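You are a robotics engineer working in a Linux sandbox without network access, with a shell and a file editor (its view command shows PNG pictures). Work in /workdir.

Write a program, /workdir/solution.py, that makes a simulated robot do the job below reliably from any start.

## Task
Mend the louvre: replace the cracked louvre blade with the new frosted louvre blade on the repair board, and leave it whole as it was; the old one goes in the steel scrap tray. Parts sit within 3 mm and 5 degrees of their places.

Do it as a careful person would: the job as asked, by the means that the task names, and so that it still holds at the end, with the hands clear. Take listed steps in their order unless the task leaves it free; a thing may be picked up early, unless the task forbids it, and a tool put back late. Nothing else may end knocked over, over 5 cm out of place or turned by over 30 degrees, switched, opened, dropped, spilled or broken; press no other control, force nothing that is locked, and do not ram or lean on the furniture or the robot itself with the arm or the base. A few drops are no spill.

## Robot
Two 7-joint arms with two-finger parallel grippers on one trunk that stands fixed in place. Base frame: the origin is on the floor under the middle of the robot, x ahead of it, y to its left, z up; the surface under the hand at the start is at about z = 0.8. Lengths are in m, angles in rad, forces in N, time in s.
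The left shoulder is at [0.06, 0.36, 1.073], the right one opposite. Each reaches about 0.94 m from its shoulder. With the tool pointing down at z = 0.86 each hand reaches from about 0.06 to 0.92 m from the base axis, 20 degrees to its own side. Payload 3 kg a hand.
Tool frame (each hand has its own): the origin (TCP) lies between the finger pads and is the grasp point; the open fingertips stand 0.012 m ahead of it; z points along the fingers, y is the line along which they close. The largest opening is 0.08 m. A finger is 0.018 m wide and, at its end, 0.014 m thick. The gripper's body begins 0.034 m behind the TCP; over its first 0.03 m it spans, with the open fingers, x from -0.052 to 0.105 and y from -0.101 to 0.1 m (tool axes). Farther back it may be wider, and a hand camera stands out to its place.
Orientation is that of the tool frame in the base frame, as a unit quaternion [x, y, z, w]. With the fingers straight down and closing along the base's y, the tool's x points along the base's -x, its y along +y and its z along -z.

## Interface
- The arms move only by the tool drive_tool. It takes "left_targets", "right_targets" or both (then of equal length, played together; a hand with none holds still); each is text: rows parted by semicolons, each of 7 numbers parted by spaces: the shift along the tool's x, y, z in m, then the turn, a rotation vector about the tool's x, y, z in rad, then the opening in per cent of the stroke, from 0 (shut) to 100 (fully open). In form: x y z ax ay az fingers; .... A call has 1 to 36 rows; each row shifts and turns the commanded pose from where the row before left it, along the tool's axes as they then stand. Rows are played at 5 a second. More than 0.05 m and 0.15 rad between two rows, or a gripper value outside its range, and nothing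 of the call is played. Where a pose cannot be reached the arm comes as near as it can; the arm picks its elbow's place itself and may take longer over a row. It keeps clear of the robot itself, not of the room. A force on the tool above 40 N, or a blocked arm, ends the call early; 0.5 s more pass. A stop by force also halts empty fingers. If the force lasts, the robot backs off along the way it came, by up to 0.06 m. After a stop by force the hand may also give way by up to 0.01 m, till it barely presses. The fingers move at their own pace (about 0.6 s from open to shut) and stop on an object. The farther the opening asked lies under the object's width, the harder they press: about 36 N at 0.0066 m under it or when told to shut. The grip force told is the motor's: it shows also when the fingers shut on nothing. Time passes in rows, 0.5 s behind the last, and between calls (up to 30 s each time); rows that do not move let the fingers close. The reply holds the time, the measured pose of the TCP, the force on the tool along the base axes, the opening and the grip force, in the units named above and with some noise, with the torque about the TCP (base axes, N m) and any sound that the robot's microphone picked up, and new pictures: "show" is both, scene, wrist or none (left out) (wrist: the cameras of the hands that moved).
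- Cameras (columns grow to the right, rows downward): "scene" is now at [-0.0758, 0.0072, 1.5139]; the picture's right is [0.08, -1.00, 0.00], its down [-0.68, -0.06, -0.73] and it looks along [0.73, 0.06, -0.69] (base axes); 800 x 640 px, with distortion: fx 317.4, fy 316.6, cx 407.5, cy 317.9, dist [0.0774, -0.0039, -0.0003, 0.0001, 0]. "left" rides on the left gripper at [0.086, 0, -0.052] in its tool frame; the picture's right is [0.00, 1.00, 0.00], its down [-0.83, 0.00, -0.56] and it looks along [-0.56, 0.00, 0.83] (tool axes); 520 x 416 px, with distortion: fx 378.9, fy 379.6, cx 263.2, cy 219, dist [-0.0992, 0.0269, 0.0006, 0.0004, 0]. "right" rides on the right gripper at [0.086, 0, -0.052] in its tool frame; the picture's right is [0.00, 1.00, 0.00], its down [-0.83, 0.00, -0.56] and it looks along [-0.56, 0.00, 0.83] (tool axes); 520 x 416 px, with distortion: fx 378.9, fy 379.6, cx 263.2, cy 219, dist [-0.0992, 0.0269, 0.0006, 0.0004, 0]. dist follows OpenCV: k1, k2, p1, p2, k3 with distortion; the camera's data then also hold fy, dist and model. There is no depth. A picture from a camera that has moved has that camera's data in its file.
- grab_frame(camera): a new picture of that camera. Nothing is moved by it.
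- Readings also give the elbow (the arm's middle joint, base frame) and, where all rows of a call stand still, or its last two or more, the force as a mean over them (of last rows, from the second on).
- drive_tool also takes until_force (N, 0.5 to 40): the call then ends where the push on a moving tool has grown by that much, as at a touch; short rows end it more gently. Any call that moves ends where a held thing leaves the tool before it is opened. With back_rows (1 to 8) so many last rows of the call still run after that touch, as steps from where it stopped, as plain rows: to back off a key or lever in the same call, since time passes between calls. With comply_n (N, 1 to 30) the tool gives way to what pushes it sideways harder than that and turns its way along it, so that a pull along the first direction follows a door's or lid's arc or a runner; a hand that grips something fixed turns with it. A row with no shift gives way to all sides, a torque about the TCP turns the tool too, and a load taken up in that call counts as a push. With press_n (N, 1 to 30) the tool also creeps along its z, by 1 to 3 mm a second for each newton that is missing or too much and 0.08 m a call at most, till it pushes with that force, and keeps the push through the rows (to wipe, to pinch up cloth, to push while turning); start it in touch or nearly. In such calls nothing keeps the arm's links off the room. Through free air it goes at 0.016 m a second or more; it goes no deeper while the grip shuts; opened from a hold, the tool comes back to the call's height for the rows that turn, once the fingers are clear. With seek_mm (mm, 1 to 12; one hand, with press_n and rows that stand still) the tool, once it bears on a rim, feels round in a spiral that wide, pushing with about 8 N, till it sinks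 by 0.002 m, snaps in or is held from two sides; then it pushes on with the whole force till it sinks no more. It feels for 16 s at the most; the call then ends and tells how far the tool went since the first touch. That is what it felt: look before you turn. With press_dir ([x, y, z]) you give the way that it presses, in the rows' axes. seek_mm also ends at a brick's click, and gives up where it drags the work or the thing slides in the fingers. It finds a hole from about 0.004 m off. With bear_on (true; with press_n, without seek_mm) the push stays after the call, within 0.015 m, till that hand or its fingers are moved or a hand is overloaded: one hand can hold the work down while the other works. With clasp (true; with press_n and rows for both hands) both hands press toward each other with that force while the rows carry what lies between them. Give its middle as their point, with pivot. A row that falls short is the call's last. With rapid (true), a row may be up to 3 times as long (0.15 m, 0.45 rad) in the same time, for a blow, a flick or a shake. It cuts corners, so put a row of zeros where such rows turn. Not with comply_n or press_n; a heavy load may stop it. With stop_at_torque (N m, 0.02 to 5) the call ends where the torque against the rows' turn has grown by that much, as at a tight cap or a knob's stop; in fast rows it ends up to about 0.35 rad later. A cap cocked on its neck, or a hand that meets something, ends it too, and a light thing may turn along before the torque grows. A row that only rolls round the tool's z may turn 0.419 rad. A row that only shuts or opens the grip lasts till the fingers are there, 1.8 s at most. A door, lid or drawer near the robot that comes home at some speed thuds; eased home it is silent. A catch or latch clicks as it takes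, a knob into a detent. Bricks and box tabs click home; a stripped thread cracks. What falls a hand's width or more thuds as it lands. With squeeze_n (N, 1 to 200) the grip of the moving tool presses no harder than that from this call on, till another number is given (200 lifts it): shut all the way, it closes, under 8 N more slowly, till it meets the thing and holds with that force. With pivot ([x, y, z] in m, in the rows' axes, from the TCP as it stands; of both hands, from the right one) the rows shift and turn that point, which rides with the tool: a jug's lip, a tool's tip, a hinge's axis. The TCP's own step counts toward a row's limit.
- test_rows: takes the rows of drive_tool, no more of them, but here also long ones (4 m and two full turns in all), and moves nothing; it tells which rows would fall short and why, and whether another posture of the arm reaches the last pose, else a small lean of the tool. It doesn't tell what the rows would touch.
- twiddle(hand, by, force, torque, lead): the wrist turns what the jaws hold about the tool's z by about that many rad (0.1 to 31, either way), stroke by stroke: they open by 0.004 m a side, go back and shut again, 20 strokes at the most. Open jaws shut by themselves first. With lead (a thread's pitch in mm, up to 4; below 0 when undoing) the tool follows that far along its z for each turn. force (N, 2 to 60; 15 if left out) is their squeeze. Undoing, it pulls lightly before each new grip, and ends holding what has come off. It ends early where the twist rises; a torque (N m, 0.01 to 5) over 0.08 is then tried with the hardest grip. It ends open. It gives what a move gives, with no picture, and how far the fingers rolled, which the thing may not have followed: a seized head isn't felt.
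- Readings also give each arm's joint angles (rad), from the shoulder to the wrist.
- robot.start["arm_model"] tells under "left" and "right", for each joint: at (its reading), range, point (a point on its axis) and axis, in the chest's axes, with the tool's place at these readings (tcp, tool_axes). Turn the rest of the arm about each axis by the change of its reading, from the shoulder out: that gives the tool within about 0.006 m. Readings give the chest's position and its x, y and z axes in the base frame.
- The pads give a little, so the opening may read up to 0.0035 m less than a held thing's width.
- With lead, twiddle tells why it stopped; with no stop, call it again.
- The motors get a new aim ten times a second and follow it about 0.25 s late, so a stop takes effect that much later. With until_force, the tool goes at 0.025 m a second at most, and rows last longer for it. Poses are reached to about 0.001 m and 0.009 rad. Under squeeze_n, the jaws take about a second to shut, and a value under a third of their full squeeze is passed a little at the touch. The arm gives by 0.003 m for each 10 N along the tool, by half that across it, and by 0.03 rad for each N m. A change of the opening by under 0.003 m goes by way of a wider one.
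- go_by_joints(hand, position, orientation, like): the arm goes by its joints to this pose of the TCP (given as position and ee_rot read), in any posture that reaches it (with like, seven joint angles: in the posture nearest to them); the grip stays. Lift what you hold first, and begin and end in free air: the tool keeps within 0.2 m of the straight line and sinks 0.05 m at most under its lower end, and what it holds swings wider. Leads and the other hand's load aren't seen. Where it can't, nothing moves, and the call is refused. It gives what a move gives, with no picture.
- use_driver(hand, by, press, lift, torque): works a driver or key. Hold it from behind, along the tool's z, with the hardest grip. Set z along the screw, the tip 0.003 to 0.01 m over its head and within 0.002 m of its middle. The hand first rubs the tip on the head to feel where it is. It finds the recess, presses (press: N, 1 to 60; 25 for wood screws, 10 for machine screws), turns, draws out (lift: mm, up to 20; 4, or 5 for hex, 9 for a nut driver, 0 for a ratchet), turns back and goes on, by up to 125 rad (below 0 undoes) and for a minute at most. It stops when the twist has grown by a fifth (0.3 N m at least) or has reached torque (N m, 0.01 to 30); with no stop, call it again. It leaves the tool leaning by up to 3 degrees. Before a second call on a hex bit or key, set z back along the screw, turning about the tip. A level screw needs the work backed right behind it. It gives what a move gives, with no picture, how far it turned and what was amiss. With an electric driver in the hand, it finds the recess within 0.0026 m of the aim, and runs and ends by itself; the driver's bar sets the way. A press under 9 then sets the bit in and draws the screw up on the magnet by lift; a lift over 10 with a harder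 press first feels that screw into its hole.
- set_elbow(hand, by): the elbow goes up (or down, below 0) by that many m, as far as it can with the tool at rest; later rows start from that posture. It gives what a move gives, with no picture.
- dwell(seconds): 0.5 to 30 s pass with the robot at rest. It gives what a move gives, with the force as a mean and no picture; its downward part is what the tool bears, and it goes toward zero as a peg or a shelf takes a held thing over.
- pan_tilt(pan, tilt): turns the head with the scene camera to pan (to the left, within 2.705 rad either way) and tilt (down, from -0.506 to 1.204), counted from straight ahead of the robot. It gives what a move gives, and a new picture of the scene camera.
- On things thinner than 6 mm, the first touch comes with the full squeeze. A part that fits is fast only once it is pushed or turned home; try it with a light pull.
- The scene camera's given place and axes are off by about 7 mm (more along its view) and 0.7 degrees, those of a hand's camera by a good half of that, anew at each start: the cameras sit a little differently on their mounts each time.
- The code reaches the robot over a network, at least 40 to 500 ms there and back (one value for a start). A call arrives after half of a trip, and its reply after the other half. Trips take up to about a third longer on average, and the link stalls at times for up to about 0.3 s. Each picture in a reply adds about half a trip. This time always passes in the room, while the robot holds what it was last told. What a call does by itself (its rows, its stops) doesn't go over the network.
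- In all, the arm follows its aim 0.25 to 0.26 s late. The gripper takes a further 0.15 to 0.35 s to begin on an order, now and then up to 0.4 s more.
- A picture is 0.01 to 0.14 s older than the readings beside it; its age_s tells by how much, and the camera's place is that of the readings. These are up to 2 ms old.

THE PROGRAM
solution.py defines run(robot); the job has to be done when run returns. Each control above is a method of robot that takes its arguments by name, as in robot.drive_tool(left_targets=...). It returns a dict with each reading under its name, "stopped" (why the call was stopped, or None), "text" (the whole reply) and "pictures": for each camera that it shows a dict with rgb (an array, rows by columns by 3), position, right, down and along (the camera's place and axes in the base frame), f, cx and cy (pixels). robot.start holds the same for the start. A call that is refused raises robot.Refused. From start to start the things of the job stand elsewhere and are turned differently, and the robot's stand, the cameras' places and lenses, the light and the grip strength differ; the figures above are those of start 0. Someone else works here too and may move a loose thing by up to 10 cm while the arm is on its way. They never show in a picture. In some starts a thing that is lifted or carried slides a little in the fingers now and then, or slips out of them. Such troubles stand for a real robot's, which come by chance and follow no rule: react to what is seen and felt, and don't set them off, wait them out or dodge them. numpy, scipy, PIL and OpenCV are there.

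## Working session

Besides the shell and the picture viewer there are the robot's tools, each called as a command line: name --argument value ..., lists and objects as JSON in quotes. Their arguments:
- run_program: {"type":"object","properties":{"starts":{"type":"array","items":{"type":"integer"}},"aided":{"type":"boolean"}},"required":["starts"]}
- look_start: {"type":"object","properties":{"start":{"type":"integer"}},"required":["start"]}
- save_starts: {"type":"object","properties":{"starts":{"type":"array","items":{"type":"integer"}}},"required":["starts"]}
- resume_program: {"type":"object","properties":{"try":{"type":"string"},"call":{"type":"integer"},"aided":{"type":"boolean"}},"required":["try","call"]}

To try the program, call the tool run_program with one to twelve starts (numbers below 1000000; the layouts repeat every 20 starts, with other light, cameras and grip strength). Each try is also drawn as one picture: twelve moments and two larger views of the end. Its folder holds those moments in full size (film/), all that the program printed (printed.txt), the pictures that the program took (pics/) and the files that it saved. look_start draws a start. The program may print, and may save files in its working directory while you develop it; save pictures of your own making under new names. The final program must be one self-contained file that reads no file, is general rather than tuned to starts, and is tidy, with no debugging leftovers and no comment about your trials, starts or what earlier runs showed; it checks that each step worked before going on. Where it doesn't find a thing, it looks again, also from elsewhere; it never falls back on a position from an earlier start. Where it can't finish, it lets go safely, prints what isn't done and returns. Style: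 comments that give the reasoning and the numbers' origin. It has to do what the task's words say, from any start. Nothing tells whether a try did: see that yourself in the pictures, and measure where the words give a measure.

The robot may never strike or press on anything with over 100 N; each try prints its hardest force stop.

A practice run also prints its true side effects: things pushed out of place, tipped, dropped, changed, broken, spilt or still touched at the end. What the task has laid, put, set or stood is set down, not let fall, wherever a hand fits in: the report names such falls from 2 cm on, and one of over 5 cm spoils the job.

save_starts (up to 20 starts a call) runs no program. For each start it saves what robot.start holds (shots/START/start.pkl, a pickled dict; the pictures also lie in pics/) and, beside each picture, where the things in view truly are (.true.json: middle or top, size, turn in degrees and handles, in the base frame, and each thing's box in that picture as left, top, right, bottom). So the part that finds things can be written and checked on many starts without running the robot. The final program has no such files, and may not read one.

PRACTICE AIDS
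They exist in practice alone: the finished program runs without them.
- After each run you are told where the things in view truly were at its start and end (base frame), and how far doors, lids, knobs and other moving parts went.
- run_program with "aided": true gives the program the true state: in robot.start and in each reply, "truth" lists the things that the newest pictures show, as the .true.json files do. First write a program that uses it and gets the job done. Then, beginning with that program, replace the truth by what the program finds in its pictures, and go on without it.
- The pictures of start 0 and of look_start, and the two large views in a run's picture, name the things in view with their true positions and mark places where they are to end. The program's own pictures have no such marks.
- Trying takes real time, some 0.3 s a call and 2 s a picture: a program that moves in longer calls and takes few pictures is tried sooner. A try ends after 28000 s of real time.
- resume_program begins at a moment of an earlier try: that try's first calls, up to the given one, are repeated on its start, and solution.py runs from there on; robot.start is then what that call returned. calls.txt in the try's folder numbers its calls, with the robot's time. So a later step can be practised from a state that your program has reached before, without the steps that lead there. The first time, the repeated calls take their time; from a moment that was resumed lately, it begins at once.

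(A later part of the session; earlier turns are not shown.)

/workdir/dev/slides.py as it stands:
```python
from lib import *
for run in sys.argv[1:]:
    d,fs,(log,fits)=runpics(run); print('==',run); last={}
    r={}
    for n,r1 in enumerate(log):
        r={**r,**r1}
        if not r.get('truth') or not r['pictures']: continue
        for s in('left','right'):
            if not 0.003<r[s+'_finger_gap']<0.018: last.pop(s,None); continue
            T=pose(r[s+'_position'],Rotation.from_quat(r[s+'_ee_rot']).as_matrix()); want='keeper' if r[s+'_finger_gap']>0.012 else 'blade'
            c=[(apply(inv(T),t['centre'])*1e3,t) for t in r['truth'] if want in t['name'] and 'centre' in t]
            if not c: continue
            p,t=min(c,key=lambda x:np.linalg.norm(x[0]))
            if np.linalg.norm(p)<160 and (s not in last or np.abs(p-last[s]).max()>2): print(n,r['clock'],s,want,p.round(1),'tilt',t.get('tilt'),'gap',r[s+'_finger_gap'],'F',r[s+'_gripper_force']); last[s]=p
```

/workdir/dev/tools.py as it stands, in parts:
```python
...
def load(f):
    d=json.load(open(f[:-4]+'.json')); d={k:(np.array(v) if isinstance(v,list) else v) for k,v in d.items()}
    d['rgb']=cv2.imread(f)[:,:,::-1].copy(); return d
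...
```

```bash
cd /workdir/runs; for s in 47 54 55 57 37; do echo "== $s"; grep "^#" 015_start$s/dbg.txt | tail -5 | sed -E 's/insert_new_blade/inb/' | cut -c1-200; done; python3 - <<'E'
import pickle
for s in (47,57):
    log,f=pickle.load(open(f'/workdir/runs/015_start{s}/log.pkl','rb')); print(log[-1]['text'][:900])
E
cd ../dev; python3 slides.py 15/{47,54,55,57,62,37}
```

```text
== 47
#98 t235.7 take_new_blade:1039/grip:1015 l rows 13 at [587.8 244.3 882.4] err [-0.6 -0.7 -0.3  2.6 -1.7  0.6] F [0.1, 0.9, -0.7] gap 0.0247 q [ 0.5  0.5 -0.3  1.9  0.2  1.2  0. ] 
#99 t237.8 take_new_blade:1039/grip:1017 l rows 4 at [587.8 244.5 882.4] err [-0.6 -0.5 -0.3  0.3 -1.7  2.2] F [0.0, 1.1, -0.1] gap 0.0048 q [ 0.5  0.5 -0.3  1.9  0.2  1.2  0. ] 
#100 t240.0 take_new_blade:1044 l rows 7 at [587.6 244.  927. ] err [-0.6 -1.   0.2  2.6 -3.7  0.6] F [0.1, -0.4, -1.9] gap 0.0048 q [ 0.5  0.4 -0.3  1.9  0.2  1.2  0.1] 
#101 t245.0 take_new_blade:1045 l rows 21 at [ 420.9  275.8 1081.5] err [-0.  -1.6  0.9  0.2 -5.6 -8. ] F [0.0, -0.1, -2.3] gap 0.0048 q [ 0.5 -0.3 -0.3  2.3 -0.   1.5  0.3] 
#102 t248.6 inb:1054 l rows 23 at [ 393.8   93.9 1065.6] err [ 66.   37.1 -33.4 834.8 147.8  30.8] F [-0.1, -0.2, -2.0] gap 0.0048 q [ 0.8 -0.2 -0.   2.3 -0.4  1.3 -0.4] 
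== 54
#98 t242.3 take_new_blade:1039/grip:1015 l rows 12 at [507.4 224.7 882.1] err [-0.5  0.2  0.1 -1.3  0.2  4.6] F [-0.2, -0.3, 0.2] gap 0.0247 q [0.1 0.3 0.2 2.2 0.1 1.  0.2] 
#99 t244.5 take_new_blade:1039/grip:1017 l rows 4 at [507.4 224.5 882. ] err [-0.6 -0.   0.2 -1.3  0.2  4.6] F [0.1, -1.2, 0.2] gap 0.005 q [0.1 0.3 0.2 2.2 0.1 1.  0.2] 
#100 t246.8 take_new_blade:1044 l rows 7 at [506.4 224.9 927.8] err [ 0.7  0.4 -0.2 -0.9 -1.7  2.6] F [-0.2, 0.5, -2.7] gap 0.005 q [0.1 0.2 0.2 2.2 0.1 1.1 0.2] 
#101 t251.8 take_new_blade:1045 l rows 20 at [ 352.5  249.8 1082.5] err [-1.3  0.4 -0.7 -8.8  4.4  1. ] F [-1.0, 0.9, -2.1] gap 0.005 q [ 0.  -0.5  0.2  2.5  0.2  1.5  0.2] 
#102 t255.2 inb:1054 l rows 23 at [ 364.7   -6.7 1064.9] err [ 62.3  34.2 -38.3 812.3 122.8  70.7] F [-0.6, -0.6, -1.0] gap 0.005 q [ 0.3  0.   0.6  2.  -0.2  1.5  0.1] 
== 55
#98 t228.1 take_new_blade:1039/grip:1015 l rows 13 at [391.  290.3 882.4] err [ 0.9  0.6  0.3 -0.2  2.6 -2. ] F [0.3, 0.1, 0.6] gap 0.0247 q [-0.3 -0.1  0.4  2.7  0.1  0.9  0.1] 
#99 t230.0 take_new_blade:1039/grip:1017 l rows 4 at [391.1 290.1 882.5] err [ 0.8  0.4  0.2  1.8  2.6 -1.6] F [-0.2, -0.4, -0.5] gap 0.0049 q [-0.3 -0.1  0.4  2.7  0.1  0.9  0.1] 
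#100 t232.2 take_new_blade:1044 l rows 7 at [392.2 290.2 926.6] err [-0.5  0.6  0.6 -0.2  2.6 -2. ] F [0.3, -0.3, -2.0] gap 0.0049 q [-0.2 -0.2  0.4  2.6  0.1  1.1  0. ] 
#101 t237.0 take_new_blade:1045 l rows 20 at [ 249.1  324.8 1083.2] err [-0.7 -0.4 -1.2  1.8  2.6 -1.6] F [-0.1, 1.1, -1.6] gap 0.0049 q [-0.2 -1.   0.3  2.8  0.2  1.7 -0.1] 
#102 t240.4 inb:1054 l rows 22 at [ 217.6   92.2 1068.2] err [ 55.9  36.4 -43.2 790.  105.1 105.9] F [0.0, 0.3, -2.0] gap 0.0049 q [ 0.2 -0.8  0.8  2.5  0.3  1.5 -0.4] 
== 57
#120 t280.6 inb:1059 l rows 2 at [497.3 234.8 988.9] err [-0.4  0.8  0.4 -5.1  5.9 -2. ] F [0.0, 0.4, -2.2] gap 0.0048 q [ 1.4 -0.8 -1.3  2.7 -2.4  0.5  0.2] 
#121 t281.8 inb:1060 l rows 2 at [497.3 236.1 987.6] err [ 0.9 -0.5  0.8  2.8 -3.3  0.9] F [-0.3, 0.5, -1.0] gap 0.0048 q [ 1.4 -0.8 -1.4  2.7 -2.4  0.5  0.2] 
#122 t286.0 inb:1066 l rows 16 at [531.2 224.8 961.6] err [-0.2 -0.4  0.7  1.9 -3.6 -1.1] F [0.5, -0.2, -1.6] gap 0.0048 q [ 1.6 -0.8 -1.5  2.6 -2.5  0.5  0.2] 
#123 t287.7 inb:1072 l rows 4 at [531.4 224.7 961.4] err [-0.3 -0.5  1.   1.9 -3.6 -1.1] F [1.1, 0.4, -2.0] gap 0.0049 q [ 1.6 -0.8 -1.5  2.6 -2.5  0.5  0.2] 
#124 t291.5 inb:1074 l rows 15 at [544.9 220.4 952.2] err [ -0.5   4.   -9.  135.5  -5.2  -3.7] F [-2.8, 0.5, -4.9] gap 0.0087 q [ 1.6 -1.5 -1.7  2.7 -2.9  0.9 -0.1] 
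== 37
#120 t284.5 inb:1059 l rows 2 at [496.8 235.6 987.2] err [ 0.1 -1.  -0.3  1.3 -3.5 -2.4] F [-0.4, 0.4, -1.9] gap 0.0051 q [ 1.4 -0.7 -1.3  2.7 -2.5  0.4  0.4] 
#121 t285.8 inb:1060 l rows 2 at [498.2 235.8 987.9] err [ 0.7  0.3  0.3  0.  -0.7 -4.1] F [-0.1, 0.1, -1.2] gap 0.0051 q [ 1.4 -0.7 -1.3  2.7 -2.5  0.4  0.4] 
#122 t290.1 inb:1066 l rows 17 at [532.2 224.7 961.4] err [-0.3 -0.   1.8  0.  -0.7 -4.1] F [-0.4, -0.3, -2.3] gap 0.0051 q [ 1.6 -0.6 -1.5  2.6 -2.6  0.4  0.4] 
#123 t291.8 inb:1072 l rows 4 at [531.8 224.6 961.5] err [-0.5 -0.1  1.4  1.7 -1.  -1.1] F [0.4, 0.4, -2.0] gap 0.0052 q [ 1.6 -0.6 -1.5  2.6 -2.6  0.4  0.4] 
#124 t295.9 inb:1074 l rows 16 at [545.7 220.8 952. ] err [ -0.2   4.4  -9.3 137.2  -3.   -5.3] F [-2.5, 0.8, -5.9] gap 0.0088 q [ 1.6 -1.5 -1.7  2.7 -2.9  0.9 -0.1] 
clock: 248.6
left_position: [0.3938, 0.0939, 1.0656]
left_ee_rot: [0.636, 0.747, 0.177, -0.08]
left_contact_force: [-0.1, -0.2, -2.0]
left_ft_torque: [-0.1, 0.0, -0.02]
left_finger_gap: 0.0048
left_gripper_force: 40.6
left_joint angles: [0.84, -0.243, -0.026, 2.339, -0.358, 1.271, -0.45]
left_elbow: [0.0644, 0.3577, 1.4025]
left hand out of reach, approached as far as the arm can: row 13 (row 13: the arm would meet the other arm; short by 0.013 m and 0.087 rad)
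right_position: [0.3494, -0.1239, 1.1797]
right_ee_rot: [-0.127, 0.992, 0.0, 0.0]
right_contact_force: [-0.9, 0.0, -0.7]
right_ft_torque: [0.0, 0.02, -0.03]
right_finger_gap: 0.016
right_gripper_force: 40.8
right_joint angles: [0.569, -0.593, 0.091, 2.36, 0.052, 1.374, 0.38]
right_elbow: [-0.037, -0.4137, 1.3841]
left joints allow a turn about the tool's z of: [3.316, -2.618]
chest position: [0.0001, 0.0001, 1.073]
chest axes: [[1
clock: 291.5
left_position: [0.5449, 0.2204, 0.9522]
left_ee_rot: [0.668, 0.497, 0.328, 0.446]
left_contact_force: [-2.8, 0.5, -4.9]
left_ft_torque: [0.1, 0.16, 0.04]
left_finger_gap: 0.0087
left_gripper_force: 7.2
left_joint angles: [1.609, -1.485, -1.737, 2.681, -2.854, 0.852, -0.147]
left_elbow: [0.1514, 0.6737, 1.0873]
right_position: [0.3832, 0.0284, 1.1786]
right_ee_rot: [-0.071, 0.998, 0.0, 0.003]
right_contact_force: [-0.4, 0.3, -0.5]
right_ft_torque: [0.0, -0.01, -0.02]
right_finger_gap: 0.0157
right_gripper_force: 28.4
right_joint angles: [0.646, -0.187, 0.213, 1.998, 0.037, 1.321, 0.705]
right_elbow: [0.0653, -0.3349, 1.3981]
left joints allow a turn about the tool's z of: [3.665, -2.443]
chest position: [0.0002, -0.0001, 1.0729]
chest axes: [[1.0, 0.0, 0.0], [0.0, 1.0, 0.0], [0.0, 0.0, 1.0]]
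head pan, tilt: [0.215, 0.74]
== 15/47
30 86.7 left keeper [-18.6  -0.4  92.1] tilt 0 gap 0.0158 F 41.3
41 113.0 right blade [-0.6 -0.5 25.7] tilt 95 gap 0.0046 F 40.6
92 220.0 right keeper [-19.2   0.2  91.9] tilt 0 gap 0.016 F 40.5
== 15/54
30 89.7 left keeper [-20.5  -0.7  90.9] tilt 0 gap 0.0156 F 40.0
41 117.3 right blade [ 0.7  0.3 26.4] tilt 95 gap 0.0047 F 40.1
92 227.0 right keeper [-18.4   0.3  91.9] tilt 0 gap 0.0156 F 40.1
== 15/55
30 85.3 left keeper [-20.2  -0.5  92.5] tilt 0 gap 0.0159 F 27.7
41 111.1 right blade [ 0.4  0.5 25.2] tilt 95 gap 0.005 F 28.0
92 213.6 right keeper [-22.2  -0.   91.5] tilt 0 gap 0.0158 F 27.9
== 15/57
30 88.2 left keeper [-20.3  -0.4  90.1] tilt 0 gap 0.0157 F 27.6
41 116.9 right blade [ 1.   0.1 25.3] tilt 95 gap 0.0048 F 27.9
92 222.5 right keeper [-16.5   0.1  90.7] tilt 0 gap 0.0157 F 27.8
112 268.0 left blade [-21.1  -0.   25.1] tilt 145 gap 0.0048 F 28.1
== 15/62
30 79.0 left keeper [-21.4  -0.   90.6] tilt 0 gap 0.0155 F 32.8
41 102.6 right blade [ 0.7 -0.  27.5] tilt 95 gap 0.0051 F 32.7
92 190.9 right keeper [-19.2   0.5  91.8] tilt 0 gap 0.0156 F 33.2
112 229.4 left blade [-25.8  -0.1  25.2] tilt 145 gap 0.005 F 33.3
== 15/37
30 87.4 left keeper [-18.8   0.2  91. ] tilt 0 gap 0.016 F 26.5
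41 114.7 right blade [ 0.6  0.3 25.1] tilt 94 gap 0.0047 F 27.0
92 225.8 right keeper [-18.7   0.3  91.3] tilt 0 gap 0.0158 F 27.2
112 271.4 left blade [-21.6  -0.2  25.3] tilt 145 gap 0.0051 F 27.0
```

View /workdir/runs/015_start47/film.png

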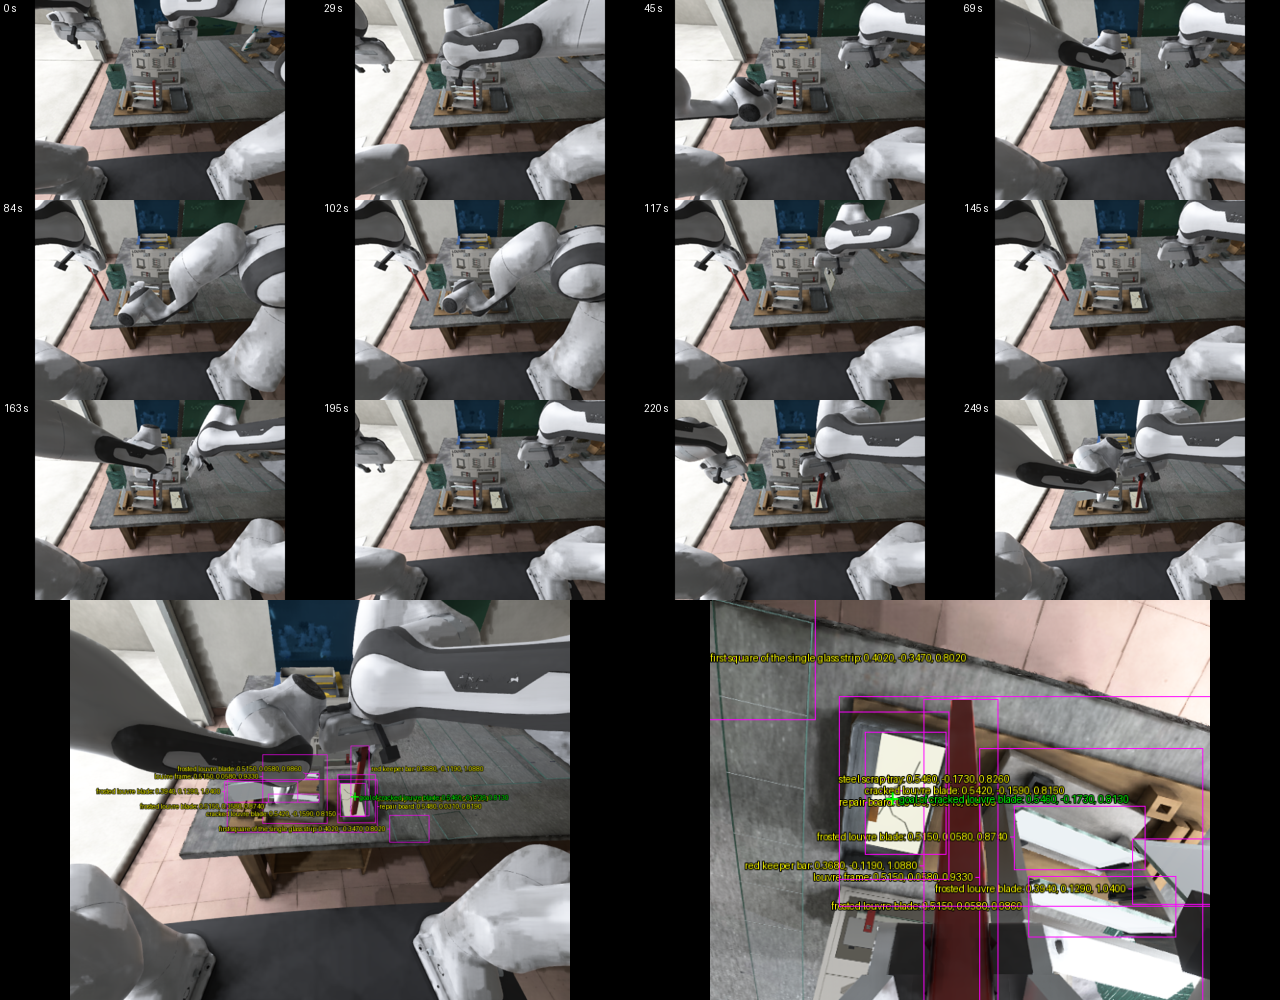

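```bash
cd /workdir; ls; wc -l src/*; cat src/a_geom.py src/c_hand.py
```

```text
__pycache__
dev
pics
runs
shots
solution.py
src
src_v1
src_v2
src_v3
start0
v
  196 src/a_geom.py
  351 src/b_vision.py
  109 src/c_hand.py
  429 src/d_job.py
   18 src/z_run.py
 1103 total
import cv2
import numpy as np
from scipy.optimize import least_squares
from scipy.spatial.transform import Rotation

MM = 1e-3
DEG = np.pi / 180
EX, EY, EZ = np.eye(3)


class Failed(Exception):
    """A step that could not be done; the text says which."""


class Slipped(Failed):
    """A part has left the fingers."""


# ---------------------------------------------------------------- poses (4 x 4 matrices)

def pose(position=(0, 0, 0), turn=(0, 0, 0)):
    """A pose from a position and a rotation vector or matrix."""
    out = np.eye(4)
    turn = np.asarray(turn, float)
    out[:3, :3] = turn if turn.ndim == 2 else Rotation.from_rotvec(turn).as_matrix()
    out[:3, 3] = position
    return out


def shift(x=0.0, y=0.0, z=0.0):
    return pose((x, y, z))


def turned(axis, angle):
    return pose(turn=np.asarray(axis) * angle)


def tool_axes(along, closing):
    """A tool orientation from the fingers' direction and their closing line."""
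    return pose(turn=np.column_stack([np.cross(closing, along), closing, along]))


def inv(p):
    return pose(-p[:3, :3].T @ p[:3, 3], p[:3, :3].T)


def apply(p, points):
    return np.asarray(points, float) @ p[:3, :3].T + p[:3, 3]


def rotvec(p):
    return Rotation.from_matrix(p[:3, :3]).as_rotvec()


def heading(p):
    return np.arctan2(p[1, 0], p[0, 0])


def difference(a, b):
    """Distance and angle between two poses."""
    d = inv(a) @ b
    return np.linalg.norm(d[:3, 3]), np.linalg.norm(rotvec(d))


def between(a, b, share):
    """The pose that share of the way from a to b: straight line, even turn."""
    turn = a @ pose(turn=share * rotvec(inv(a) @ b))
    return pose(a[:3, 3] + share * (b[:3, 3] - a[:3, 3]), turn[:3, :3])


def levelled(p, height):
    """p at this height, and turned a little so that its most upright axis is quite upright."""
    axis = p[:3, np.abs(p[2, :3]).argmax()]
    return pose((*p[:2, 3], height), (pose(turn=np.cross(axis, EZ) / axis[2]) @ p)[:3, :3])


def unit(v):
    return v / np.linalg.norm(v, axis=-1, keepdims=True)


# ---------------------------------------------------------------- shapes (lists of boxes)

def box(x, y, z, frame=np.eye(4)):
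    """A box from its three spans in mm, as (pose of its middle, half sizes)."""
    spans = np.array([x, y, z], float) * MM
    return frame @ pose(spans.mean(1)), np.abs(spans[:, 1] - spans[:, 0]) / 2


def placed(p, boxes):
    return [(p @ middle, half) for middle, half in boxes]


def edge_points(boxes, spacing):
    """Points along all edges of the boxes, and the normals of the two faces that meet at each."""
    points, faces = [], []
    for middle, half in boxes:
        for axis in range(3):
            count, across = int(round(2 * half[axis] / spacing)), [(axis + 1) % 3, (axis + 2) % 3]
            for signs in ((1, 1), (1, -1), (-1, 1), (-1, -1)) if count else ():
                local = np.empty((count, 3))
                local[:, axis] = (np.arange(count) + 0.5) * 2 / count - 1
                local[:, across] = signs
                points.append(apply(middle, local * half))
                faces.append(np.tile((middle[:3, across] * signs).T, (count, 1, 1)))
    return np.vstack(points), *np.vstack(faces).swapaxes(0, 1)


def hidden(eye, points, boxes):
    """Which points have a box between them and the eye. The boxes are shrunk by 0.3 mm so
    that an edge is not hidden by the box it belongs to."""
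    out = np.zeros(len(points), bool)
    for middle, half in boxes:
        start = (eye - middle[:3, 3]) @ middle[:3, :3]
        ray = (points - eye) @ middle[:3, :3] + 1e-12
        half = np.maximum(half - 0.3 * MM, 1e-6)
        a, b = (-half - start) / ray, (half - start) / ray
        enter, leave = np.minimum(a, b).max(1), np.maximum(a, b).min(1)
        out |= (enter < leave) & (enter < 1) & (leave > 0)
    return out


def clearance(some, others):
    """Least distance between two shapes, below zero where they overlap. Two boxes come
    nearest at an edge of one of them, so points on the edges are enough."""
    least = np.inf
    for first, second in ((some, others), (others, some)):
        points = edge_points(first, 4 * MM)[0]
        for middle, half in second:
            over = np.abs(apply(inv(middle), points)) - half
            distance = np.linalg.norm(np.maximum(over, 0), axis=1) + np.minimum(over.max(1), 0)
            least = min(least, distance.min())
    return least


# The parts' sizes were measured from close pictures taken from many sides. Things that stand
# on the repair board have their origin on it, with x away from the robot and y to its left.
BOARD_Z = 0.8094
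ROUNDING = 1.1 * MM

# A blade: x across its width (the way it slides in), y along its length, z its normal.
BLADE = [box((-40, 40), (-90, 90), (-2.45, 2.45))]
BLADE_HALF_WIDTH = 0.040
SLOPE = 35 * DEG
SEATS = [shift(z=height * MM) @ turned(EY, SLOPE) for height in (65, 121, 177)]

# The keeper bar: origin in the middle of its foot, x toward the tab that hooks over the pin.
KEEPER = [box((-5, 5), (-7.9, 7.9), (0, 241)), box((5, 45.5), (-8, 8), (210.6, 215.9))]
KEEPER_SEAT = shift(-41.3 * MM, -62.1 * MM, 26 * MM)
SOCKET_DEPTH = 0.0114

FRAME = [box((-59.8, 60.2), (-111.7, 111.7), (0, 25.3)),
         box((-20, 34.2), (91.4, 103.3), (25.3, 224.7)),
         box((-20, 34.2), (-91.4, -103.3), (25.3, 224.7)),
         box((-19.8, 34.2), (-103.3, 103.3), (224.7, 236.8)),
         box((-12, 12), (-15, 15), (-0.7, 11.4), KEEPER_SEAT)]
SOCKET_MOUTH = [box((-6.3, 6.3), (-9.3, 9.3), (11.3, 11.7), KEEPER_SEAT)]
# Each slot is a pair of rails on either jamb, 6.3 mm apart; the lower rail reaches 8 mm
# farther out than the upper one.
RAILS = [box(reach, (side * 80.7, side * 91.2), height, seat)
         for seat in SEATS for side in (1, -1)
         for reach, height in (((-20, 43.5), (-5.7, -2.5)), ((-12.3, 43.2), (3.8, 6.8)))]

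# The rack holds the new blade on edge in a slot that is open at both ends.
RACK = [box((-74.5, 74.5), (side * 3.4, side * 26), (0, 28)) for side in (1, -1)]
RACK_BLOCK = [box((-112, -78), (-83, -43), (0, 30))]
RACK_SEAT = shift(z=48 * MM) @ tool_axes(EY, -EX)

# The tray: half its outer length and width, and its height; its walls are 3 mm thick.
TRAY_SIZE = (0.1125, 0.0575, 0.035)
TRAY_FLOOR = 0.004
TRAY = ([box((-112.5, 112.5), (side * 54.5, side * 57.5), (0, 35)) for side in (1, -1)]
        + [box((side * 109.5, side * 112.5), (-57.5, 57.5), (0, 35)) for side in (1, -1)])
TRAY_HALF_WIDTH = 0.0545

FINGERTIP = 0.012
STROKE = 0.080
CAMERA_ON_TOOL = pose((0.086, 0, -0.052), [[0, -0.8273, -0.5618], [1, 0, 0], [0, -0.5618, 0.8273]])
DOWN = tool_axes(-EZ, EY)


def hand_shape(gap):
    """Fingers, body, side box, camera and wrist in the tool frame."""
    half = gap / 2 / MM
    fingers = [box((-10, 10), (side * half, side * (half + thick)), span)
               for side in (1, -1) for thick, span in ((15, (-7, 12)), (27, (-34, -7)))]
    return fingers + [box((-21, 21), (-102, 102), (-105, -34)),
                      box((-53, -21), (-30, 30), (-85, -44)),
                      box((21, 105), (-15, 15), (-100, -58)),
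                      box((-46, 46), (-46, 46), (-260, -95)),
                      box((20, 85), (20, 85), (-150, -105))]


def forearm_shape(tool):
    """The lower end of the left forearm over a tool that points down, camera toward the robot. The
    wrist joint is 88 mm to the side and 210 mm up, and its housing juts out 130 mm to the right."""
    return [box((-150, 38), (-130, 0), (-54, 54), pose(apply(tool, (0.088, 0, -0.21))))]


# ---------------------------------------------------------------- moving

# The frame of the pads' middle plane, its z along their closing line.
PADS = tool_axes(EY, EZ)


class Hand:
    """One arm. aim is where its tool was last told to be, pose where it was last read.
    What it holds is load (a shape), at the pose grip in the tool frame."""

    def __init__(self, robot, side):
        self.robot, self.side = robot, side
        self.out = 1 if side == "left" else -1
        self.read(robot.start)
        self.aim, self.opening = self.pose, min(self.gap, STROKE)
        self.load, self.grip, self.width = [], np.eye(4), 0.0

    def read(self, reply):
        turn = Rotation.from_quat(reply[self.side + "_ee_rot"]).as_matrix()
        self.pose = pose(reply[self.side + "_position"], turn)
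        self.gap = reply[self.side + "_finger_gap"]

    @property
    def shape(self):
        return placed(self.pose, hand_shape(self.gap))

    @property
    def held(self):
        """The load's pose in the base frame."""
        return self.pose @ self.grip

    def play(self, steps, **options):
        """Drive through (pose, opening) pairs, one row each; returns why it was stopped, if so."""
        for first in range(0, len(steps), 36):
            rows = []
            for goal, opening in steps[first:first + 36]:
                step = inv(self.aim) @ goal
                rows.append(" ".join(f"{n:.6f}" for n in (*step[:3, 3], *rotvec(step), 100 * opening / STROKE)))
                self.aim, self.opening = goal, opening
            reply = self.robot.drive_tool(**{self.side + "_targets": "; ".join(rows)}, **options)
            self.read(reply)
            if reply["stopped"]:
                self.aim = self.pose
                return reply["stopped"]
        return None

    def steps(self, way, step, turn=0.13):
        """Rows of at most step (m) and turn (rad) through the poses of way."""
        out = []
        for start, goal in zip([self.aim, *way], way):
            distance, angle = difference(start, goal)
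            count = int(max(1, np.ceil(distance / step), np.ceil(angle / turn)))
            out += [(between(start, goal, (k + 1) / count), self.opening) for k in range(count)]
        return out

    def go(self, *way, step=0.035, opening=None):
        """Move through free air and come to rest."""
        if opening is not None:
            self.opening = opening
        stopped = self.play(self.steps([*way, way[-1]], step))
        self.check_load()
        distance, angle = difference(self.pose, way[-1])
        if stopped or distance > 0.01 or angle > 0.05:
            self.aim = self.pose
            raise Failed(f"the {self.side} hand did not get where it was sent ({stopped or 'out of reach'})")

    def settle(self):
        """Take out what the tool is off its aim, about 1 mm after a long move. Turns of less
        than 0.005 rad are left, as the joints stick at first and would then overshoot."""
        goal, self.aim = self.aim, self.pose
        if difference(self.pose, goal)[1] < 0.005:
            self.aim = pose(self.pose[:3, 3], goal[:3, :3])
        self.go(goal)

    def feel(self, *way, force=3.0, step=3 * MM):
        """Creep along way; True if a touch ended it. The louvre only slides at 5 N or more."""
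        stopped = self.play(self.steps(way, step, 0.03), until_force=force)
        self.check_load()
        return stopped is not None

    def fingers(self, opening, squeeze=200):
        """Open or shut on the spot; four rows and the call's end outlast the fingers' travel."""
        self.play([(self.aim, opening)] * 4, squeeze_n=squeeze)

    def take(self, shape, place, width):
        """Note what the shut fingers hold; False if the gap is not that thing's width."""
        if abs(self.gap - width) > 3 * MM:
            return False
        self.load, self.width = shape, width
        self.grip = PADS @ levelled(inv(self.pose @ PADS) @ place, 0)
        return True

    def let_go(self, opening):
        self.load = []
        self.fingers(opening)

    def check_load(self):
        if self.load and self.gap < self.width - 3 * MM:
            self.load = []
            raise Slipped(f"a part slipped out of the {self.side} hand")


def looking(eye, target, down):
    """The tool pose from which its camera looks from eye at target, with down low in the picture."""
    along = unit(np.subtract(target, eye))
    right = unit(np.cross(down, along))
    return pose(eye, np.column_stack([right, np.cross(along, right), along])) @ inv(CAMERA_ON_TOOL)
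```

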